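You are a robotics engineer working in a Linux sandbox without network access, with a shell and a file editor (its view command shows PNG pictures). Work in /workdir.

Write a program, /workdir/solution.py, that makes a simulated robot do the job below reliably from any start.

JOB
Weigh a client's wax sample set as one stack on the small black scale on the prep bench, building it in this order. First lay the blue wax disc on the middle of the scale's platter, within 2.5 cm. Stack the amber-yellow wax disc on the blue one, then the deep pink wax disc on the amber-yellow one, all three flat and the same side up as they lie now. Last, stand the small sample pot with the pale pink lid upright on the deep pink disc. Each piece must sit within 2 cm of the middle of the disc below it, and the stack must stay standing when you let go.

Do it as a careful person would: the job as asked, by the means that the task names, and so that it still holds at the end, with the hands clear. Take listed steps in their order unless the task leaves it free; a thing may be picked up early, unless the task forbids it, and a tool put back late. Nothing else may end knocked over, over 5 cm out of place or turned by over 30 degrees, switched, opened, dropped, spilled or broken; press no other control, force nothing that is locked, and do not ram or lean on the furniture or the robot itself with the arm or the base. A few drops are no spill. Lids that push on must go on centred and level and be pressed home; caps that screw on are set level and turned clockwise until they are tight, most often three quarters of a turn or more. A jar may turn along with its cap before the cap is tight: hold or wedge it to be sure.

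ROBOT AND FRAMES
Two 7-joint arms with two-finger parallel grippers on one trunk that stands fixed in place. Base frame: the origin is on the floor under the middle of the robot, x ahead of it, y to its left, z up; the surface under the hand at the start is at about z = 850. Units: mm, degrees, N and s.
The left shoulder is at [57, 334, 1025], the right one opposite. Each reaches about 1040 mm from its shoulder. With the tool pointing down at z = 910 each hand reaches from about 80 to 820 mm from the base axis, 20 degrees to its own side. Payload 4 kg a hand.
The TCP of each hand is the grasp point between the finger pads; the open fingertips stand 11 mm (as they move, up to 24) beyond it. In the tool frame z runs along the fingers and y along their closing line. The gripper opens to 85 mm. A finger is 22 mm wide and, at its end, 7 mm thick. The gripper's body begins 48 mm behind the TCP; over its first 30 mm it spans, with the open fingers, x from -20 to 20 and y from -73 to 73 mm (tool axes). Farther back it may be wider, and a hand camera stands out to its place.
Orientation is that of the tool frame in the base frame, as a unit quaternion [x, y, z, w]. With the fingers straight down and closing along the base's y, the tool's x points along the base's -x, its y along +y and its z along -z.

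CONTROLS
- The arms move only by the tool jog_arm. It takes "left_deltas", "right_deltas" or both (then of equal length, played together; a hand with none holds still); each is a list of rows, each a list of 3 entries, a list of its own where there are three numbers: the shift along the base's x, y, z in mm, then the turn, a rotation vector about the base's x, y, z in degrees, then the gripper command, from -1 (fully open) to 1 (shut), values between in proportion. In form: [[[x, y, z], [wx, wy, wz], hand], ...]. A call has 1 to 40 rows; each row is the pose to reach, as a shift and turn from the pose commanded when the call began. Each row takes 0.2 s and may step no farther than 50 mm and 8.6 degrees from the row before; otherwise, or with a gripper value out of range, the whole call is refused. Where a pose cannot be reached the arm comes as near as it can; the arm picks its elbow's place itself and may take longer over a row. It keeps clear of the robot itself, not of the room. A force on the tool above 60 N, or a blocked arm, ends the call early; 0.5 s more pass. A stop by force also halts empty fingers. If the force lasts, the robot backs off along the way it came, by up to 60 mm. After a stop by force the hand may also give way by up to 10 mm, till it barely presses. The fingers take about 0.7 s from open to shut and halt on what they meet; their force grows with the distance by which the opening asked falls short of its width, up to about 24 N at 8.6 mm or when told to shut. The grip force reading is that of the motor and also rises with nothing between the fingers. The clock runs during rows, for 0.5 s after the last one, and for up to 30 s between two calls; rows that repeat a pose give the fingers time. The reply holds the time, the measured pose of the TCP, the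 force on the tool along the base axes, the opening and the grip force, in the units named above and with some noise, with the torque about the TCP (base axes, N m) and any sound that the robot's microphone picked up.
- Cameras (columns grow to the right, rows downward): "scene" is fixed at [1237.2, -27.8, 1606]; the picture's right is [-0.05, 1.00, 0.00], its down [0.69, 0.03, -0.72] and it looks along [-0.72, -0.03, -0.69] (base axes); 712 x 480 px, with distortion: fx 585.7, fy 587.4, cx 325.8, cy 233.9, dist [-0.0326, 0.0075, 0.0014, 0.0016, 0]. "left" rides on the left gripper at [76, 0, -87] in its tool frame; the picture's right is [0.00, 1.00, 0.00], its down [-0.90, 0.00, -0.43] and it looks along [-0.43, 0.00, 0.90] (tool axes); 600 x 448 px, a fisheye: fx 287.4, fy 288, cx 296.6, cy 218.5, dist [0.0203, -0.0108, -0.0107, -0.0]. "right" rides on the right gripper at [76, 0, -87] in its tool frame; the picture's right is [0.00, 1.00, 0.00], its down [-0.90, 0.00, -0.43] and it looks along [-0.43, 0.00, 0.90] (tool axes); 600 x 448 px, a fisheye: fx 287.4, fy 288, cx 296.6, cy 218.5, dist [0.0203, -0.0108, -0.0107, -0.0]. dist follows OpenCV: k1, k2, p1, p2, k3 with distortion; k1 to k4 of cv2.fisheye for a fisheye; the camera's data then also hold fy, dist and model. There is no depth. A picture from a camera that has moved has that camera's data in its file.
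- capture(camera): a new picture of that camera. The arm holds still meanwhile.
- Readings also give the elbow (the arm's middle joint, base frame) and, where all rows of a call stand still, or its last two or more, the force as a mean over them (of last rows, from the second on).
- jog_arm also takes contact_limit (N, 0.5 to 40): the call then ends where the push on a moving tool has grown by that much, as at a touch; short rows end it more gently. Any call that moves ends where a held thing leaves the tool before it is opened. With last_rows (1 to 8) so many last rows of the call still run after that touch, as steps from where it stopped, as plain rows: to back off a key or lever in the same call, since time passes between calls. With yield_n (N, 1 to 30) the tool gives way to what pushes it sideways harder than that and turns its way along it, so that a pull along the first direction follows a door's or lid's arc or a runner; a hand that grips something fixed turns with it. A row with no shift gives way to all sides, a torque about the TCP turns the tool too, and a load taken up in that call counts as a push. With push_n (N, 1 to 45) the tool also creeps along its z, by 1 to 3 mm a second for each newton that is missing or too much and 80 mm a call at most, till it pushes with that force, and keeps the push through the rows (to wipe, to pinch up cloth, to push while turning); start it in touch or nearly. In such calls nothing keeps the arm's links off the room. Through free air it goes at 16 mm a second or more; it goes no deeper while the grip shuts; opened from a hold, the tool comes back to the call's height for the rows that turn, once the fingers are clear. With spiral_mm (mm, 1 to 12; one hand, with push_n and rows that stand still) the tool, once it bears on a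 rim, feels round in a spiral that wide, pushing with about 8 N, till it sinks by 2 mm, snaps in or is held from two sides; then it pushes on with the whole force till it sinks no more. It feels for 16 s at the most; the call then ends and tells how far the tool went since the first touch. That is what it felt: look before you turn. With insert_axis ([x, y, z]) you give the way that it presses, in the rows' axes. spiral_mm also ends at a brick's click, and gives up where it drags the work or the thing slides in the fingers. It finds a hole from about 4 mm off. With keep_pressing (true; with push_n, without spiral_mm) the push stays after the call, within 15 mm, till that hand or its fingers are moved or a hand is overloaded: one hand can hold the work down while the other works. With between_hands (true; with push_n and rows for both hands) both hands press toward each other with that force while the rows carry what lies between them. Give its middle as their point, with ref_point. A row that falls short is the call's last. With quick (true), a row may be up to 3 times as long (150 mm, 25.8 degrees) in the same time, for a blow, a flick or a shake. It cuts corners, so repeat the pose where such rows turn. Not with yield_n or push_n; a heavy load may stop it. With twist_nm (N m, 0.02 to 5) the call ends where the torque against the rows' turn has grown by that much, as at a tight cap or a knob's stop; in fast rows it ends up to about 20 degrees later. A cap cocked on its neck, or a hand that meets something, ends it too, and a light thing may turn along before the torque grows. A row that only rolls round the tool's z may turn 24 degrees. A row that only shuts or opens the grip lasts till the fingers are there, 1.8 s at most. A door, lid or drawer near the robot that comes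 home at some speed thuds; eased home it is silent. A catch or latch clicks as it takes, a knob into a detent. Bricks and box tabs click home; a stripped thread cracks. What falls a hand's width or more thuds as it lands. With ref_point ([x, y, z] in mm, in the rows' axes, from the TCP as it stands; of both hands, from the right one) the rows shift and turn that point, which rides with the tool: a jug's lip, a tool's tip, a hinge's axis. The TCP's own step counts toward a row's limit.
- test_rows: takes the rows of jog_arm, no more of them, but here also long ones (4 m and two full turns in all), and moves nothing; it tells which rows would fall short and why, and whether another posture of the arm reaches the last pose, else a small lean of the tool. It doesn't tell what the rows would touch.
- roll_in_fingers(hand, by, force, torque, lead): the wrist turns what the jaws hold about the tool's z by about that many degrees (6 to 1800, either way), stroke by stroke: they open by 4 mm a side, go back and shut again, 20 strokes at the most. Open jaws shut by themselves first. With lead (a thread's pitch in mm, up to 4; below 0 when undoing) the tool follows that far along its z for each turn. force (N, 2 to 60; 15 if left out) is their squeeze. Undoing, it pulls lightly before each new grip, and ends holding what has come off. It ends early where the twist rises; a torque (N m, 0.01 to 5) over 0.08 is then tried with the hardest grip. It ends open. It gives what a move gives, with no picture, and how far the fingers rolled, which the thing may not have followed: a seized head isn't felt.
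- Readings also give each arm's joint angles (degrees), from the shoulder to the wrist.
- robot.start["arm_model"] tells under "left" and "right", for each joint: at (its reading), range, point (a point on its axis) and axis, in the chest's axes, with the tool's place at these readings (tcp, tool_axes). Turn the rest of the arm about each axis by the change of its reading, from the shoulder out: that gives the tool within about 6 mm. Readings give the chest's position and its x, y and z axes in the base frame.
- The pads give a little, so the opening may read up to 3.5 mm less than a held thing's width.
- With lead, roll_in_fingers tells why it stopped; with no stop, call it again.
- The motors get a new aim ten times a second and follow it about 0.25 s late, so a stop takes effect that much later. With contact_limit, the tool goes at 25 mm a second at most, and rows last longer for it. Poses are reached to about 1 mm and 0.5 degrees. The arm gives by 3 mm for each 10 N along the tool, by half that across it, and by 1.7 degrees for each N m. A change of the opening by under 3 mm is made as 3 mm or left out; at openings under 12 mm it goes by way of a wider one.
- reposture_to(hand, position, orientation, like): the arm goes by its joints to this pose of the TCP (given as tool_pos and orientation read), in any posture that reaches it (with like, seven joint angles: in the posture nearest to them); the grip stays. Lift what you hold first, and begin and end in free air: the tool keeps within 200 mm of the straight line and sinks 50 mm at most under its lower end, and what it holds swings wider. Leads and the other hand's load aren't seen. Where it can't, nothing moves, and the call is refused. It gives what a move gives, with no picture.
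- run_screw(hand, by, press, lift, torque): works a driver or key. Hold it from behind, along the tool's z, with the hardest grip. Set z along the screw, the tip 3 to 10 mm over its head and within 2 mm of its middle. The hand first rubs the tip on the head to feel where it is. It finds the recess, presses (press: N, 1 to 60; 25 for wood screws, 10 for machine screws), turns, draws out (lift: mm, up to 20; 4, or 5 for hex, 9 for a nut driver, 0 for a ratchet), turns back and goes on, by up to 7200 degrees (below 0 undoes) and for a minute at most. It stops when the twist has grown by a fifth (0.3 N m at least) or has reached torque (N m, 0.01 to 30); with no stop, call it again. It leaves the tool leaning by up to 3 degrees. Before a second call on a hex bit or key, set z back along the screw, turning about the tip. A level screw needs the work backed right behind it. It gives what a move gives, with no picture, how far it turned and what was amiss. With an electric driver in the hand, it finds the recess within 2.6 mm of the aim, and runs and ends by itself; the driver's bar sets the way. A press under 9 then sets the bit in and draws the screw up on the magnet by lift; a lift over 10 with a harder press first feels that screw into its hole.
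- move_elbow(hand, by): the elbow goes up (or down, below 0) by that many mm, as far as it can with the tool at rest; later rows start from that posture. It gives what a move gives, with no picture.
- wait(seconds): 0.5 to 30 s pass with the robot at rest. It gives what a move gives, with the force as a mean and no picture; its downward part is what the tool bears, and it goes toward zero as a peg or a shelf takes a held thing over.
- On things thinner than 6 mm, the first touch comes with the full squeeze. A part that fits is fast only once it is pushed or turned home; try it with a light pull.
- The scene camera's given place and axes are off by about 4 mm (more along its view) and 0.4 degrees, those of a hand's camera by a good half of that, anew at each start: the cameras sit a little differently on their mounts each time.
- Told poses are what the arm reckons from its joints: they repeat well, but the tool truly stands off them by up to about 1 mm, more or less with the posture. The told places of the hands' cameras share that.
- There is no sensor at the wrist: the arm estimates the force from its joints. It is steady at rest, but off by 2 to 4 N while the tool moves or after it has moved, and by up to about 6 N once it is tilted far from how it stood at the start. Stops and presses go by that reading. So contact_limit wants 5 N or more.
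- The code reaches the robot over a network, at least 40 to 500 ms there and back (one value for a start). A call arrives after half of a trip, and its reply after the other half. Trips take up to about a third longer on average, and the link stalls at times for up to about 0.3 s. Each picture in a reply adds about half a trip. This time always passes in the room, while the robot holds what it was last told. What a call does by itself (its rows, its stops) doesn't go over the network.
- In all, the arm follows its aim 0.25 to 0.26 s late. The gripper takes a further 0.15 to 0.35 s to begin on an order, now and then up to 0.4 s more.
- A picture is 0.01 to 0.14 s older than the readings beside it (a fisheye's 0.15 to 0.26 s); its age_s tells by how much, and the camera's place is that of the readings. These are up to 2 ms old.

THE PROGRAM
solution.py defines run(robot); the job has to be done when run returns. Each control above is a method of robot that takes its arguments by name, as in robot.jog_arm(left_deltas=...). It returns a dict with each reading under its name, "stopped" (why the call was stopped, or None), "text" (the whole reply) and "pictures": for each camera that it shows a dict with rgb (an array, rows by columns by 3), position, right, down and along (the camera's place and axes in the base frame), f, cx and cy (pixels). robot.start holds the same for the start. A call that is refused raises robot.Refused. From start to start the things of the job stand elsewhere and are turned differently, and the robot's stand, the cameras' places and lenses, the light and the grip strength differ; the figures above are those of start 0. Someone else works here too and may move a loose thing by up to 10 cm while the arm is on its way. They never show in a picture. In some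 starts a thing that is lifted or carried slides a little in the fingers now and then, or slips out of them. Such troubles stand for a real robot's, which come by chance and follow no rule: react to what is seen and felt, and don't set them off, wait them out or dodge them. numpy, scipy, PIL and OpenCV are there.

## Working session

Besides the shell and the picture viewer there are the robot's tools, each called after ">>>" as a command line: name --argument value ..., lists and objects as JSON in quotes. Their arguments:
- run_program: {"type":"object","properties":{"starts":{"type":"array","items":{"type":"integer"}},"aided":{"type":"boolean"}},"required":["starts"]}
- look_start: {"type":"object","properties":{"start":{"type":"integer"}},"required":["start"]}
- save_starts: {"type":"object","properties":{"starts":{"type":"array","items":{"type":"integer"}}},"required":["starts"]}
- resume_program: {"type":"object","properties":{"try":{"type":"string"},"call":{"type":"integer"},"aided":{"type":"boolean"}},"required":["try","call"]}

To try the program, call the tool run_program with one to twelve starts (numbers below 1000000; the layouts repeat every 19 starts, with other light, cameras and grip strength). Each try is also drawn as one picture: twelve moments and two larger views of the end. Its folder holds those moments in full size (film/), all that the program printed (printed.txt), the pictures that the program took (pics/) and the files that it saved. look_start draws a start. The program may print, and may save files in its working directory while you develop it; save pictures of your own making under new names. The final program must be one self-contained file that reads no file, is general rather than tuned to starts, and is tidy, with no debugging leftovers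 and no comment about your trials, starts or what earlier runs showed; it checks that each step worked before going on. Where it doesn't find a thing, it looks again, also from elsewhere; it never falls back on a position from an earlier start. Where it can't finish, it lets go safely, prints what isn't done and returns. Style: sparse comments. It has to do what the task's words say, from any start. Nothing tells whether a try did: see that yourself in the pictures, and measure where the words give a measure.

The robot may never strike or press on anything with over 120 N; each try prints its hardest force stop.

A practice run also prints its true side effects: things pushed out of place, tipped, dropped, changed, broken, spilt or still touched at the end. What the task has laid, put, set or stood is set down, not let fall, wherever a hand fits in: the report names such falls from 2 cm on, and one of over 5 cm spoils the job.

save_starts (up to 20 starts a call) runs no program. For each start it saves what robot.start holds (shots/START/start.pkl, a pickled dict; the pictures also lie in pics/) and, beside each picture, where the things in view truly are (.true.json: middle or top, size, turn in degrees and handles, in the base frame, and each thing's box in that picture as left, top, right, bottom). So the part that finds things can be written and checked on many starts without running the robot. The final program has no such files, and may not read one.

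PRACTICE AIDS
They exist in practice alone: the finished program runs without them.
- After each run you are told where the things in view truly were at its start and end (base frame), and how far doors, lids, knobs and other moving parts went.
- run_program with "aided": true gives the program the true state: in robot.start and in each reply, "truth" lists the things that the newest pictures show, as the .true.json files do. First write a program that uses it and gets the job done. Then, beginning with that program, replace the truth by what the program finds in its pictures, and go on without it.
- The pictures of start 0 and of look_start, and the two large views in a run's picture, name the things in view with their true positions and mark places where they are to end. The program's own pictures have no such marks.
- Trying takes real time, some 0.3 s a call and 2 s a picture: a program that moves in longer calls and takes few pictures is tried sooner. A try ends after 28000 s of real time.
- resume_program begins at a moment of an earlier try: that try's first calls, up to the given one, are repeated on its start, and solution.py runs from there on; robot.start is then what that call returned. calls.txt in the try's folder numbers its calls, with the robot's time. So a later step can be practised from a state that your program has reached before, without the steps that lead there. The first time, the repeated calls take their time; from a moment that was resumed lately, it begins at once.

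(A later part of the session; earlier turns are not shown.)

>>> run_program --starts '[312,313,314,315,316,317,318,319,320,321,322,323]' --aided false

```text
start 312: the program ran to its end; ended at 184 s after 110 calls; force stops 0; side effects: none; picture: runs/039_start312/film.png
truly, at the start (base frame, mm): azulene wax tablet middle [610.0, 310.0, 858.0], turned 18.0 degrees; bench scale pan top [810.0, -170.0, 883.0], turned -90.0 degrees; honey wax tablet middle [589.0, 384.0, 858.0], turned 37.0 degrees; rose wax tablet middle [496.0, 179.0, 858.0], turned -113.0 degrees; sample pot of cream middle [502.0, 106.0, 859.0], turned -10.0 degrees; bench cloth middle [537.0, -98.0, 853.0], its own corners [[647.0, -191.0, 853.0], [632.0, 6.0, 854.0], [434.0, -8.0, 853.0], [449.0, -205.0, 853.0]], 100% lying open; open tub of contact gel middle [760.0, 340.0, 875.0], turned -90.0 degrees; gel spatula middle [740.0, 130.0, 855.0], turned 94.0 degrees; prep bench second-row stack top drawer middle [617.0, 422.0, 698.0], slid to -0.0 (shut 0.0, open 343.0); practice belly pad middle [810.0, 560.0, 880.0], turned -90.0 degrees; prep bench end stack top drawer middle [617.0, -39.0, 698.0], slid to 0.0 (shut 0.0, open 343.0); clay brush middle [815.0, 120.0, 856.0], turned 87.0 degrees; bench scale tare button middle [724.0, -216.0, 875.0], slid to -0.0 (shut 0.0, open 3.0); open tub of clay mask middle [910.0, 330.0, 875.0], turned -90.0 degrees
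truly, at the end (base frame, mm): azulene wax tablet middle [808.0, -172.0, 890.0], turned -15.0 degrees; bench scale pan top [810.0, -170.0, 882.0], turned -90.0 degrees; honey wax tablet middle [809.0, -172.0, 906.0], turned 1.0 degrees; rose wax tablet middle [810.0, -172.0, 922.0], turned -146.0 degrees; sample pot of cream middle [811.0, -171.0, 940.0], turned -33.0 degrees
truly, parts that move: prep bench second-row stack top drawer slides from 0 (shut) to 343 (open) mm: -0 at the start, -0 to -0 on the way, -0 at the end; prep bench end stack top drawer slides from 0 (shut) to 343 (open) mm: 0 at the start, 0 to 0 on the way, 0 at the end; bench scale tare button slides from 0 (shut) to 3 (open) mm: -0 at the start, -0 to -0 on the way, -0 at the end; bench scale platter slides from 0 (shut) to 6 (open) mm: 0.4 at the start, 0.4 to 2.1 on the way, 0.7 at the end; cordless firming wand power switch turns from -7 (shut) to 7 (open) degrees: -7 at the start, -7 to -7 on the way, -7 at the end; label printer print button slides from 0 (shut) to 3 (open) mm: -0 at the start, -0 to -0 on the way, -0 at the end
The blue disc is in place, 0 mm off the middle.
The amber disc is in place, 0 mm off the middle.
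The deep pink disc is in place, 3 mm off the middle.
Trying the sample pot again: it has moved.
The sample pot is in place, 1 mm off the middle.
The stack is complete.

start 313: the program ran to its end; ended at 221 s after 99 calls; force stops 0; side effects: none; picture: runs/039_start313/film.png
truly, at the start (base frame, mm): azulene wax tablet middle [740.0, -109.0, 858.0], turned -140.0 degrees; bench scale pan top [810.0, -270.0, 883.0], turned -90.0 degrees; honey wax tablet middle [531.0, 67.0, 858.0], turned 4.0 degrees; rose wax tablet middle [565.0, 171.0, 858.0], turned -176.0 degrees; sample pot of cream middle [669.0, -133.0, 859.0], turned -78.0 degrees; bench cloth middle [537.0, -198.0, 853.0], its own corners [[647.0, -291.0, 853.0], [632.0, -94.0, 854.0], [434.0, -108.0, 853.0], [449.0, -305.0, 853.0]], 100% lying open; open tub of contact gel middle [760.0, 240.0, 875.0], turned -90.0 degrees; gel spatula middle [740.0, 30.0, 855.0], turned 94.0 degrees; bench scale tare button middle [724.0, -316.0, 875.0], slid to -0.0 (shut 0.0, open 3.0); prep bench second-row stack top drawer middle [617.0, 322.0, 698.0], slid to -0.0 (shut 0.0, open 343.0)
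truly, at the end (base frame, mm): azulene wax tablet middle [807.0, -270.0, 890.0], turned -149.0 degrees; bench scale pan top [810.0, -270.0, 882.0], turned -90.0 degrees; honey wax tablet middle [809.0, -270.0, 906.0], turned -27.0 degrees; rose wax tablet middle [808.0, -270.0, 922.0], turned 149.0 degrees; sample pot of cream middle [808.0, -270.0, 940.0], turned -87.0 degrees; bench cloth middle [537.0, -198.0, 853.0], its own corners [[647.0, -291.0, 853.0], [632.0, -94.0, 854.0], [434.0, -108.0, 853.0], [449.0, -305.0, 853.0]], 100% lying open
truly, parts that move: bench scale tare button slides from 0 (shut) to 3 (open) mm: -0 at the start, -0 to -0 on the way, -0 at the end; prep bench second-row stack top drawer slides from 0 (shut) to 343 (open) mm: -0 at the start, -0 to -0 on the way, -0 at the end; bench scale platter slides from 0 (shut) to 6 (open) mm: 0.4 at the start, 0.4 to 2 on the way, 0.7 at the end; cordless firming wand power switch turns from -7 (shut) to 7 (open) degrees: -7 at the start, -7 to -7 on the way, -7 at the end; prep bench end stack top drawer slides from 0 (shut) to 343 (open) mm: 0 at the start, 0 to 0 on the way, 0 at the end; label printer print button slides from 0 (shut) to 3 (open) mm: -0 at the start, -0 to -0 on the way, -0 at the end; prep bench end stack second drawer slides from 0 (shut) to 343 (open) mm: 0 at the start, 0 to 0 on the way, 0 at the end; prep bench second-row stack second drawer slides from 0 (shut) to 343 (open) mm: 0 at the start, 0 to 0 on the way, 0 at the end
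The blue disc is in place, 0 mm off the middle.
The amber disc is in place, 1 mm off the middle.
The deep pink disc is in place, 1 mm off the middle.
The sample pot is in place, 1 mm off the middle.
The stack is complete.

start 314: the program ran to its end; ended at 177 s after 102 calls; force stops 0; side effects: none; picture: runs/039_start314/film.png
truly, at the start (base frame, mm): azulene wax tablet middle [613.0, 37.0, 858.0], turned -12.0 degrees; bench scale pan top [810.0, -270.0, 883.0], turned -90.0 degrees; honey wax tablet middle [633.0, 212.0, 858.0], turned -15.0 degrees; rose wax tablet middle [602.0, 354.0, 858.0], turned 167.0 degrees; sample pot of cream middle [453.0, 88.0, 859.0], turned 16.0 degrees; bench cloth middle [537.0, -198.0, 853.0], its own corners [[647.0, -291.0, 853.0], [632.0, -94.0, 854.0], [434.0, -108.0, 853.0], [449.0, -305.0, 853.0]], 100% lying open; bench scale tare button middle [724.0, -316.0, 875.0], slid to -0.0 (shut 0.0, open 3.0); gel spatula middle [740.0, 30.0, 855.0], turned 94.0 degrees; prep bench end stack top drawer middle [617.0, -139.0, 698.0], slid to 0.0 (shut 0.0, open 343.0); bench scale middle [793.0, -270.0, 861.0], turned -90.0 degrees; open tub of contact gel middle [760.0, 240.0, 875.0], turned -90.0 degrees
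truly, at the end (base frame, mm): azulene wax tablet middle [807.0, -271.0, 890.0], turned -37.0 degrees; bench scale pan top [810.0, -270.0, 882.0], turned -90.0 degrees; honey wax tablet middle [808.0, -269.0, 906.0], turned -49.0 degrees; rose wax tablet middle [808.0, -269.0, 922.0], turned 125.0 degrees; sample pot of cream middle [809.0, -270.0, 940.0], turned -21.0 degrees; bench cloth middle [537.0, -198.0, 853.0], its own corners [[647.0, -291.0, 853.0], [632.0, -94.0, 854.0], [434.0, -108.0, 853.0], [449.0, -305.0, 853.0]], 100% lying open
truly, parts that move: bench scale tare button slides from 0 (shut) to 3 (open) mm: -0 at the start, -0 to -0 on the way, -0 at the end; prep bench end stack top drawer slides from 0 (shut) to 343 (open) mm: 0 at the start, 0 to 0 on the way, 0 at the end; bench scale platter slides from 0 (shut) to 6 (open) mm: 0.4 at the start, 0.4 to 1.9 on the way, 0.7 at the end; cordless firming wand power switch turns from -7 (shut) to 7 (open) degrees: -7 at the start, -7 to -7 on the way, -7 at the end; label printer print button slides from 0 (shut) to 3 (open) mm: -0 at the start, -0 to -0 on the way, -0 at the end; prep bench second-row stack top drawer slides from 0 (shut) to 343 (open) mm: -0 at the start, -0 to -0 on the way, -0 at the end; prep bench second-row stack second drawer slides from 0 (shut) to 343 (open) mm: 0 at the start, 0 to 0 on the way, 0 at the end; mask mixer start button slides from 0 (shut) to 3 (open) mm: -0 at the start, -0 to -0 on the way, -0 at the end
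The blue disc is in place, 1 mm off the middle.
The amber disc is in place, 0 mm off the middle.
The deep pink disc is in place, 1 mm off the middle.
The sample pot is in place, 2 mm off the middle.
The stack is complete.

start 315: the program ran to its end; ended at 187 s after 100 calls; force stops 0; side effects: none; picture: runs/039_start315/film.png
truly, at the start (base frame, mm): azulene wax tablet middle [547.0, 235.0, 858.0], turned 27.0 degrees; bench scale pan top [810.0, -220.0, 883.0], turned -90.0 degrees; honey wax tablet middle [674.0, -23.0, 858.0], turned 92.0 degrees; rose wax tablet middle [514.0, 139.0, 858.0], turned -124.0 degrees; sample pot of cream middle [641.0, 208.0, 859.0], turned 152.0 degrees; bench cloth middle [537.0, -148.0, 853.0], its own corners [[647.0, -241.0, 853.0], [632.0, -44.0, 854.0], [434.0, -58.0, 853.0], [449.0, -255.0, 853.0]], 100% lying open; open tub of contact gel middle [760.0, 290.0, 875.0], turned -90.0 degrees; gel spatula middle [740.0, 80.0, 855.0], turned 94.0 degrees; bench scale tare button middle [724.0, -266.0, 875.0], slid to -0.0 (shut 0.0, open 3.0); prep bench second-row stack top drawer middle [617.0, 372.0, 698.0], slid to -0.0 (shut 0.0, open 343.0); clay brush middle [815.0, 70.0, 856.0], turned 87.0 degrees; bench scale middle [793.0, -220.0, 861.0], turned -90.0 degrees; practice belly pad middle [810.0, 510.0, 880.0], turned -90.0 degrees; bench scale platter middle [812.0, -220.0, 881.0], slid to 0.4 (shut 0.0, open 6.0)
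truly, at the end (base frame, mm): azulene wax tablet middle [807.0, -219.0, 890.0], turned -10.0 degrees; bench scale pan top [810.0, -220.0, 882.0], turned -90.0 degrees; honey wax tablet middle [806.0, -219.0, 906.0], turned 77.0 degrees; rose wax tablet middle [806.0, -219.0, 922.0], turned -157.0 degrees; sample pot of cream middle [806.0, -219.0, 940.0], turned 122.0 degrees; bench cloth middle [537.0, -148.0, 853.0], its own corners [[647.0, -241.0, 853.0], [632.0, -44.0, 854.0], [434.0, -58.0, 853.0], [449.0, -255.0, 853.0]], 100% lying open
truly, parts that move: bench scale tare button slides from 0 (shut) to 3 (open) mm: -0 at the start, -0 to -0 on the way, -0 at the end; prep bench second-row stack top drawer slides from 0 (shut) to 343 (open) mm: -0 at the start, -0 to -0 on the way, -0 at the end; bench scale platter slides from 0 (shut) to 6 (open) mm: 0.4 at the start, 0.4 to 2.3 on the way, 0.7 at the end; cordless firming wand power switch turns from -7 (shut) to 7 (open) degrees: -7 at the start, -7 to -7 on the way, -7 at the end; prep bench end stack top drawer slides from 0 (shut) to 343 (open) mm: 0 at the start, 0 to 0 on the way, 0 at the end; prep bench second-row stack second drawer slides from 0 (shut) to 343 (open) mm: 0 at the start, 0 to 0 on the way, 0 at the end; label printer print button slides from 0 (shut) to 3 (open) mm: -0 at the start, -0 to -0 on the way, -0 at the end; prep bench end stack second drawer slides from 0 (shut) to 343 (open) mm: 0 at the start, 0 to 0 on the way, 0 at the end
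The blue disc is in place, 1 mm off the middle.
The amber disc is in place, 0 mm off the middle.
The deep pink disc is in place, 1 mm off the middle.
The sample pot is in place, 1 mm off the middle.
The stack is complete.

start 316: the program ran to its end; ended at 248 s after 137 calls; force stops 0; side effects: none; picture: runs/039_start316/film.png
truly, at the start (base frame, mm): azulene wax tablet middle [718.0, 315.0, 858.0], turned 171.0 degrees; bench scale pan top [860.0, -170.0, 883.0], turned -90.0 degrees; honey wax tablet middle [598.0, 242.0, 858.0], turned -97.0 degrees; rose wax tablet middle [518.0, 251.0, 858.0], turned 163.0 degrees; sample pot of cream middle [785.0, 253.0, 859.0], turned -73.0 degrees; bench cloth middle [587.0, -98.0, 853.0], its own corners [[697.0, -191.0, 853.0], [682.0, 6.0, 854.0], [484.0, -8.0, 853.0], [499.0, -205.0, 853.0]], 100% lying open
truly, at the end (base frame, mm): azulene wax tablet middle [860.0, -171.0, 890.0], turned 142.0 degrees; bench scale pan top [860.0, -170.0, 882.0], turned -90.0 degrees; honey wax tablet middle [860.0, -170.0, 906.0], turned -128.0 degrees; rose wax tablet middle [861.0, -170.0, 922.0], turned 127.0 degrees; sample pot of cream middle [859.0, -171.0, 940.0], turned -96.0 degrees
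truly, parts that move: bench scale tare button slides from 0 (shut) to 3 (open) mm: -0 at the start, -0 to -0 on the way, -0 at the end; bench scale platter slides from 0 (shut) to 6 (open) mm: 0.4 at the start, 0.4 to 1.9 on the way, 0.7 at the end; cordless firming wand power switch turns from -7 (shut) to 7 (open) degrees: -7 at the start, -7 to -7 on the way, -7 at the end; label printer print button slides from 0 (shut) to 3 (open) mm: -0 at the start, -0 to -0 on the way, -0 at the end; prep bench second-row stack top drawer slides from 0 (shut) to 343 (open) mm: -0 at the start, -0 to -0 on the way, -0 at the end; prep bench end stack top drawer slides from 0 (shut) to 343 (open) mm: 0 at the start, 0 to 0 on the way, 0 at the end; prep bench second-row stack second drawer slides from 0 (shut) to 343 (open) mm: 0 at the start, 0 to 0 on the way, 0 at the end; prep bench end stack second drawer slides from 0 (shut) to 343 (open) mm: 0 at the start, 0 to 0 on the way, 0 at the end
The blue disc is in place, 0 mm off the middle.
Trying the amber disc again: it slipped out of the fingers.
Trying the amber disc again: it slipped out of the fingers.
The amber disc is in place, 0 mm off the middle.
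Trying the deep pink disc again: it slipped out of the fingers.
The deep pink disc is in place, 1 mm off the middle.
The sample pot is in place, 1 mm off the middle.
The stack is complete.

start 317: the program ran to its end; ended at 171 s after 102 calls; force stops 0; side effects: none; picture: runs/039_start317/film.png
truly, at the start (base frame, mm): azulene wax tablet middle [589.0, 55.0, 858.0], turned -19.0 degrees; bench scale pan top [810.0, -220.0, 883.0], turned -90.0 degrees; honey wax tablet middle [552.0, 340.0, 858.0], turned 84.0 degrees; rose wax tablet middle [663.0, 45.0, 858.0], turned 45.0 degrees; sample pot of cream middle [509.0, 154.0, 859.0], turned -178.0 degrees; bench cloth middle [537.0, -148.0, 853.0], its own corners [[647.0, -241.0, 853.0], [632.0, -44.0, 854.0], [434.0, -58.0, 853.0], [449.0, -255.0, 853.0]], 100% lying open; bench scale tare button middle [724.0, -266.0, 875.0], slid to -0.0 (shut 0.0, open 3.0); open tub of contact gel middle [760.0, 290.0, 875.0], turned -90.0 degrees; gel spatula middle [740.0, 80.0, 855.0], turned 94.0 degrees
truly, at the end (base frame, mm): azulene wax tablet middle [808.0, -221.0, 890.0], turned -43.0 degrees; bench scale pan top [810.0, -220.0, 882.0], turned -90.0 degrees; honey wax tablet middle [810.0, -220.0, 906.0], turned 42.0 degrees; rose wax tablet middle [810.0, -220.0, 922.0], turned 25.0 degrees; sample pot of cream middle [809.0, -220.0, 940.0], turned 147.0 degrees; bench cloth middle [537.0, -148.0, 853.0], its own corners [[647.0, -241.0, 853.0], [632.0, -44.0, 854.0], [434.0, -58.0, 853.0], [449.0, -255.0, 853.0]], 100% lying open
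truly, parts that move: bench scale tare button slides from 0 (shut) to 3 (open) mm: -0 at the start, -0 to -0 on the way, -0 at the end; bench scale platter slides from 0 (shut) to 6 (open) mm: 0.4 at the start, 0.4 to 2 on the way, 0.7 at the end; cordless firming wand power switch turns from -7 (shut) to 7 (open) degrees: -7 at the start, -7 to -7 on the way, -7 at the end; prep bench end stack top drawer slides from 0 (shut) to 343 (open) mm: 0 at the start, 0 to 0 on the way, 0 at the end; prep bench second-row stack top drawer slides from 0 (shut) to 343 (open) mm: -0 at the start, -0 to -0 on the way, -0 at the end; label printer print button slides from 0 (shut) to 3 (open) mm: -0 at the start, -0 to -0 on the way, -0 at the end; prep bench second-row stack second drawer slides from 0 (shut) to 343 (open) mm: 0 at the start, 0 to 0 on the way, 0 at the end; prep bench end stack second drawer slides from 0 (shut) to 343 (open) mm: 0 at the start, 0 to 0 on the way, 0 at the end
The blue disc is in place, 2 mm off the middle.
The amber disc is in place, 0 mm off the middle.
The deep pink disc is in place, 1 mm off the middle.
The sample pot is in place, 1 mm off the middle.
The stack is complete.

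start 318: the program ran to its end; ended at 184 s after 100 calls; force stops 0; side effects: none; picture: runs/039_start318/film.png
truly, at the start (base frame, mm): azulene wax tablet middle [474.0, 112.0, 858.0], turned 96.0 degrees; bench scale pan top [810.0, -170.0, 883.0], turned -90.0 degrees; honey wax tablet middle [571.0, 331.0, 858.0], turned -5.0 degrees; rose wax tablet middle [503.0, 332.0, 858.0], turned 162.0 degrees; sample pot of cream middle [744.0, -60.0, 859.0], turned -63.0 degrees; bench cloth middle [537.0, -98.0, 853.0], its own corners [[647.0, -191.0, 853.0], [632.0, 6.0, 854.0], [434.0, -8.0, 853.0], [449.0, -205.0, 853.0]], 100% lying open; bench scale tare button middle [724.0, -216.0, 875.0], slid to -0.0 (shut 0.0, open 3.0); bench scale middle [793.0, -170.0, 861.0], turned -90.0 degrees; bench scale platter middle [812.0, -170.0, 881.0], slid to 0.4 (shut 0.0, open 6.0); prep bench end stack top drawer middle [617.0, -39.0, 698.0], slid to 0.0 (shut 0.0, open 343.0); gel spatula middle [740.0, 130.0, 855.0], turned 94.0 degrees
truly, at the end (base frame, mm): azulene wax tablet middle [809.0, -169.0, 890.0], turned 66.0 degrees; bench scale pan top [810.0, -170.0, 882.0], turned -90.0 degrees; honey wax tablet middle [809.0, -168.0, 906.0], turned -71.0 degrees; rose wax tablet middle [810.0, -167.0, 922.0], turned 123.0 degrees; sample pot of cream middle [809.0, -167.0, 940.0], turned -53.0 degrees
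truly, parts that move: bench scale tare button slides from 0 (shut) to 3 (open) mm: -0 at the start, -0 to -0 on the way, -0 at the end; bench scale platter slides from 0 (shut) to 6 (open) mm: 0.4 at the start, 0.4 to 1.9 on the way, 0.7 at the end; prep bench end stack top drawer slides from 0 (shut) to 343 (open) mm: 0 at the start, 0 to 0 on the way, 0 at the end; cordless firming wand power switch turns from -7 (shut) to 7 (open) degrees: -7 at the start, -7 to -7 on the way, -7 at the end; prep bench second-row stack top drawer slides from 0 (shut) to 343 (open) mm: -0 at the start, -0 to -0 on the way, -0 at the end; prep bench end stack second drawer slides from 0 (shut) to 343 (open) mm: 0 at the start, 0 to 0 on the way, 0 at the end; label printer print button slides from 0 (shut) to 3 (open) mm: -0 at the start, -0 to -0 on the way, -0 at the end; prep bench second-row stack second drawer slides from 0 (shut) to 343 (open) mm: 0 at the start, 0 to 0 on the way, 0 at the end
The blue disc is in place, 1 mm off the middle.
The amber disc is in place, 1 mm off the middle.
The deep pink disc is in place, 1 mm off the middle.
The sample pot is in place, 1 mm off the middle.
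The stack is complete.

start 319: the program ran to its end; ended at 234 s after 135 calls; force stops 0; side effects: none; picture: runs/039_start319/film.png
truly, at the start (base frame, mm): azulene wax tablet middle [713.0, 254.0, 858.0], turned 90.0 degrees; bench scale pan top [810.0, -170.0, 883.0], turned -90.0 degrees; honey wax tablet middle [453.0, 47.0, 858.0], turned -89.0 degrees; rose wax tablet middle [534.0, 236.0, 858.0], turned -78.0 degrees; sample pot of cream middle [679.0, -10.0, 859.0], turned 68.0 degrees; bench cloth middle [537.0, -98.0, 853.0], its own corners [[647.0, -191.0, 853.0], [632.0, 6.0, 854.0], [434.0, -8.0, 853.0], [449.0, -205.0, 853.0]], 100% lying open; open tub of contact gel middle [760.0, 340.0, 875.0], turned -90.0 degrees; gel spatula middle [740.0, 130.0, 855.0], turned 94.0 degrees; prep bench second-row stack top drawer middle [617.0, 422.0, 698.0], slid to -0.0 (shut 0.0, open 343.0); bench scale tare button middle [724.0, -216.0, 875.0], slid to -0.0 (shut 0.0, open 3.0); practice belly pad middle [810.0, 560.0, 880.0], turned -90.0 degrees; clay brush middle [815.0, 120.0, 856.0], turned 87.0 degrees
truly, at the end (base frame, mm): azulene wax tablet middle [810.0, -172.0, 890.0], turned 94.0 degrees; bench scale pan top [810.0, -170.0, 882.0], turned -90.0 degrees; honey wax tablet middle [811.0, -170.0, 906.0], turned -110.0 degrees; rose wax tablet middle [810.0, -170.0, 922.0], turned -111.0 degrees; sample pot of cream middle [810.0, -170.0, 940.0], turned 43.0 degrees
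truly, parts that move: prep bench second-row stack top drawer slides from 0 (shut) to 343 (open) mm: -0 at the start, -0 to -0 on the way, -0 at the end; bench scale tare button slides from 0 (shut) to 3 (open) mm: -0 at the start, -0 to -0 on the way, -0 at the end; bench scale platter slides from 0 (shut) to 6 (open) mm: 0.4 at the start, 0.4 to 2.2 on the way, 0.7 at the end; cordless firming wand power switch turns from -7 (shut) to 7 (open) degrees: -7 at the start, -7 to -7 on the way, -7 at the end; prep bench end stack top drawer slides from 0 (shut) to 343 (open) mm: 0 at the start, 0 to 0 on the way, 0 at the end; label printer print button slides from 0 (shut) to 3 (open) mm: -0 at the start, -0 to -0 on the way, -0 at the end; tint shaker start button slides from 0 (shut) to 3 (open) mm: -0 at the start, -0 to -0 on the way, -0 at the end; mask mixer start button slides from 0 (shut) to 3 (open) mm: -0 at the start, -0 to -0 on the way, -0 at the end
Trying the blue disc again: it has moved.
Trying the blue disc again: something is under the fingers.
Trying the blue disc again: it slipped out of the fingers.
The blue disc is in place, 0 mm off the middle.
The amber disc is in place, 2 mm off the middle.
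The deep pink disc is in place, 0 mm off the middle.
The sample pot is in place, 2 mm off the middle.
The stack is complete.

start 320: the program ran to its end; ended at 206 s after 104 calls; force stops 0; side effects: none; picture: runs/039_start320/film.png
truly, at the start (base frame, mm): azulene wax tablet middle [521.0, 143.0, 858.0], turned 134.0 degrees; bench scale pan top [810.0, -170.0, 883.0], turned -90.0 degrees; honey wax tablet middle [658.0, 227.0, 858.0], turned 122.0 degrees; rose wax tablet middle [608.0, 410.0, 858.0], turned -124.0 degrees; sample pot of cream middle [853.0, -36.0, 859.0], turned 171.0 degrees; bench cloth middle [537.0, -98.0, 853.0], its own corners [[647.0, -191.0, 853.0], [632.0, 6.0, 854.0], [434.0, -8.0, 853.0], [449.0, -205.0, 853.0]], 100% lying open; bench scale tare button middle [724.0, -216.0, 875.0], slid to -0.0 (shut 0.0, open 3.0); bench scale middle [793.0, -170.0, 861.0], turned -90.0 degrees; bench scale platter middle [812.0, -170.0, 881.0], slid to 0.4 (shut 0.0, open 6.0); prep bench end stack top drawer middle [617.0, -39.0, 698.0], slid to 0.0 (shut 0.0, open 343.0); gel spatula middle [740.0, 130.0, 855.0], turned 94.0 degrees
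truly, at the end (base frame, mm): azulene wax tablet middle [808.0, -172.0, 890.0], turned 105.0 degrees; bench scale pan top [810.0, -170.0, 882.0], turned -90.0 degrees; honey wax tablet middle [808.0, -171.0, 906.0], turned 95.0 degrees; rose wax tablet middle [809.0, -172.0, 922.0], turned -161.0 degrees; sample pot of cream middle [808.0, -171.0, 940.0], turned 167.0 degrees
truly, parts that move: bench scale tare button slides from 0 (shut) to 3 (open) mm: -0 at the start, -0 to -0 on the way, -0 at the end; bench scale platter slides from 0 (shut) to 6 (open) mm: 0.4 at the start, 0.4 to 2.3 on the way, 0.7 at the end; prep bench end stack top drawer slides from 0 (shut) to 343 (open) mm: 0 at the start, 0 to 0 on the way, 0 at the end; label printer print button slides from 0 (shut) to 3 (open) mm: -0 at the start, -0 to -0 on the way, -0 at the end; cordless firming wand power switch turns from -7 (shut) to 7 (open) degrees: -7 at the start, -7 to -7 on the way, -7 at the end; prep bench second-row stack top drawer slides from 0 (shut) to 343 (open) mm: -0 at the start, -0 to -0 on the way, -0 at the end; prep bench end stack second drawer slides from 0 (shut) to 343 (open) mm: 0 at the start, 0 to 0 on the way, 0 at the end; prep bench second-row stack second drawer slides from 0 (shut) to 343 (open) mm: 0 at the start, 0 to 0 on the way, 0 at the end
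The blue disc is in place, 0 mm off the middle.
The amber disc is in place, 0 mm off the middle.
The deep pink disc is in place, 1 mm off the middle.
The sample pot is in place, 1 mm off the middle.
The stack is complete.

start 321: the program ran to its end; ended at 218 s after 128 calls; force stops 0; side effects: none; picture: runs/039_start321/film.png
truly, at the start (base frame, mm): azulene wax tablet middle [565.0, 127.0, 858.0], turned 174.0 degrees; bench scale pan top [810.0, -220.0, 883.0], turned -90.0 degrees; honey wax tablet middle [659.0, 106.0, 858.0], turned -115.0 degrees; rose wax tablet middle [490.0, 325.0, 858.0], turned -135.0 degrees; sample pot of cream middle [832.0, -50.0, 859.0], turned 100.0 degrees; bench cloth middle [537.0, -148.0, 853.0], its own corners [[647.0, -241.0, 853.0], [632.0, -44.0, 854.0], [434.0, -58.0, 853.0], [449.0, -255.0, 853.0]], 100% lying open; bench scale tare button middle [724.0, -266.0, 875.0], slid to -0.0 (shut 0.0, open 3.0); bench scale middle [793.0, -220.0, 861.0], turned -90.0 degrees; open tub of contact gel middle [760.0, 290.0, 875.0], turned -90.0 degrees; bench scale platter middle [812.0, -220.0, 881.0], slid to 0.4 (shut 0.0, open 6.0)
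truly, at the end (base frame, mm): azulene wax tablet middle [810.0, -222.0, 890.0], turned 144.0 degrees; bench scale pan top [810.0, -220.0, 882.0], turned -90.0 degrees; honey wax tablet middle [811.0, -221.0, 906.0], turned -138.0 degrees; rose wax tablet middle [810.0, -221.0, 922.0], turned 137.0 degrees; sample pot of cream middle [809.0, -221.0, 940.0], turned 94.0 degrees; bench cloth middle [537.0, -148.0, 853.0], its own corners [[647.0, -241.0, 853.0], [632.0, -44.0, 854.0], [434.0, -58.0, 853.0], [449.0, -255.0, 853.0]], 100% lying open
truly, parts that move: bench scale tare button slides from 0 (shut) to 3 (open) mm: -0 at the start, -0 to -0 on the way, -0 at the end; bench scale platter slides from 0 (shut) to 6 (open) mm: 0.4 at the start, 0.4 to 1.9 on the way, 0.7 at the end; label printer print button slides from 0 (shut) to 3 (open) mm: -0 at the start, -0 to -0 on the way, -0 at the end; cordless firming wand power switch turns from -7 (shut) to 7 (open) degrees: -7 at the start, -7 to -7 on the way, -7 at the end; prep bench end stack top drawer slides from 0 (shut) to 343 (open) mm: 0 at the start, 0 to 0 on the way, 0 at the end; prep bench second-row stack top drawer slides from 0 (shut) to 343 (open) mm: -0 at the start, -0 to -0 on the way, -0 at the end; prep bench end stack second drawer slides from 0 (shut) to 343 (open) mm: 0 at the start, 0 to 0 on the way, 0 at the end; prep bench second-row stack second drawer slides from 0 (shut) to 343 (open) mm: 0 at the start, 0 to 0 on the way, 0 at the end
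The blue disc is in place, 1 mm off the middle.
The amber disc is in place, 0 mm off the middle.
Trying the deep pink disc again: it slipped out of the fingers.
Trying the deep pink disc again: it slipped out of the fingers.
The deep pink disc is in place, 1 mm off the middle.
The sample pot is in place, 1 mm off the middle.
The stack is complete.

start 322: the program ran to its end; ended at 221 s after 112 calls; force stops 0; side effects: none; picture: runs/039_start322/film.png
truly, at the start (base frame, mm): azulene wax tablet middle [518.0, 204.0, 858.0], turned 170.0 degrees; bench scale pan top [860.0, -220.0, 883.0], turned -90.0 degrees; honey wax tablet middle [703.0, 10.0, 858.0], turned -70.0 degrees; rose wax tablet middle [513.0, 458.0, 858.0], turned -31.0 degrees; sample pot of cream middle [688.0, 233.0, 859.0], turned 53.0 degrees; bench cloth middle [587.0, -148.0, 853.0], its own corners [[697.0, -241.0, 853.0], [682.0, -44.0, 854.0], [484.0, -58.0, 853.0], [499.0, -255.0, 853.0]], 100% lying open; bench scale tare button middle [774.0, -266.0, 875.0], slid to -0.0 (shut 0.0, open 3.0); gel spatula middle [790.0, 80.0, 855.0], turned 94.0 degrees; prep bench end stack top drawer middle [667.0, -89.0, 698.0], slid to 0.0 (shut 0.0, open 343.0)
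truly, at the end (base frame, mm): azulene wax tablet middle [858.0, -219.0, 890.0], turned 133.0 degrees; bench scale pan top [860.0, -220.0, 882.0], turned -90.0 degrees; honey wax tablet middle [858.0, -218.0, 906.0], turned -86.0 degrees; rose wax tablet middle [858.0, -218.0, 922.0], turned -78.0 degrees; sample pot of cream middle [858.0, -217.0, 940.0], turned 9.0 degrees; bench cloth middle [587.0, -148.0, 853.0], its own corners [[697.0, -241.0, 853.0], [682.0, -44.0, 854.0], [484.0, -58.0, 853.0], [499.0, -255.0, 853.0]], 100% lying open
truly, parts that move: bench scale tare button slides from 0 (shut) to 3 (open) mm: -0 at the start, -0 to -0 on the way, -0 at the end; prep bench end stack top drawer slides from 0 (shut) to 343 (open) mm: 0 at the start, 0 to 0 on the way, 0 at the end; bench scale platter slides from 0 (shut) to 6 (open) mm: 0.4 at the start, 0.4 to 1.8 on the way, 0.7 at the end; cordless firming wand power switch turns from -7 (shut) to 7 (open) degrees: -7 at the start, -7 to -7 on the way, -7 at the end; label printer print button slides from 0 (shut) to 3 (open) mm: -0 at the start, -0 to -0 on the way, -0 at the end; prep bench second-row stack top drawer slides from 0 (shut) to 343 (open) mm: -0 at the start, -0 to -0 on the way, -0 at the end; prep bench end stack second drawer slides from 0 (shut) to 343 (open) mm: 0 at the start, 0 to 0 on the way, 0 at the end; prep bench second-row stack second drawer slides from 0 (shut) to 343 (open) mm: 0 at the start, 0 to 0 on the way, 0 at the end
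Trying the blue disc again: it has moved.
The blue disc is in place, 1 mm off the middle.
The amber disc is in place, 1 mm off the middle.
The deep pink disc is in place, 0 mm off the middle.
The sample pot is in place, 1 mm off the middle.
The stack is complete.

start 323: the program ran to its end; ended at 263 s after 146 calls; force stops 0; side effects: none; picture: runs/039_start323/film.png
truly, at the start (base frame, mm): azulene wax tablet middle [522.0, 136.0, 858.0], turned -109.0 degrees; bench scale pan top [810.0, -270.0, 883.0], turned -90.0 degrees; honey wax tablet middle [529.0, 38.0, 858.0], turned -104.0 degrees; rose wax tablet middle [439.0, 129.0, 858.0], turned -6.0 degrees; sample pot of cream middle [622.0, 188.0, 859.0], turned -109.0 degrees; bench cloth middle [537.0, -198.0, 853.0], its own corners [[647.0, -291.0, 853.0], [632.0, -94.0, 854.0], [434.0, -108.0, 853.0], [449.0, -305.0, 853.0]], 100% lying open; bench scale tare button middle [724.0, -316.0, 875.0], slid to -0.0 (shut 0.0, open 3.0); gel spatula middle [740.0, 30.0, 855.0], turned 94.0 degrees
truly, at the end (base frame, mm): azulene wax tablet middle [808.0, -270.0, 890.0], turned -154.0 degrees; bench scale pan top [810.0, -270.0, 882.0], turned -90.0 degrees; honey wax tablet middle [808.0, -270.0, 906.0], turned -134.0 degrees; rose wax tablet middle [808.0, -270.0, 922.0], turned -47.0 degrees; sample pot of cream middle [808.0, -270.0, 940.0], turned -143.0 degrees; bench cloth middle [537.0, -198.0, 853.0], its own corners [[647.0, -291.0, 853.0], [632.0, -94.0, 854.0], [434.0, -108.0, 853.0], [449.0, -305.0, 853.0]], 100% lying open
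truly, parts that move: bench scale tare button slides from 0 (shut) to 3 (open) mm: -0 at the start, -0 to -0 on the way, -0 at the end; bench scale platter slides from 0 (shut) to 6 (open) mm: 0.4 at the start, 0.4 to 2 on the way, 0.7 at the end; cordless firming wand power switch turns from -7 (shut) to 7 (open) degrees: -7 at the start, -7 to -7 on the way, -7 at the end; label printer print button slides from 0 (shut) to 3 (open) mm: -0 at the start, -0 to -0 on the way, -0 at the end; prep bench end stack top drawer slides from 0 (shut) to 343 (open) mm: 0 at the start, 0 to 0 on the way, 0 at the end; prep bench second-row stack top drawer slides from 0 (shut) to 343 (open) mm: -0 at the start, -0 to -0 on the way, -0 at the end; prep bench second-row stack second drawer slides from 0 (shut) to 343 (open) mm: 0 at the start, 0 to 0 on the way, 0 at the end; prep bench end stack second drawer slides from 0 (shut) to 343 (open) mm: 0 at the start, 0 to 0 on the way, 0 at the end
Trying the blue disc again: it has moved.
Trying the blue disc again: it slipped out of the fingers.
Trying the blue disc again: it slipped out of the fingers.
The blue disc is in place, 0 mm off the middle.
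Trying the amber disc again: it slipped out of the fingers.
The amber disc is in place, 1 mm off the middle.
The deep pink disc is in place, 0 mm off the middle.
The sample pot is in place, 1 mm off the middle.
The stack is complete.
```

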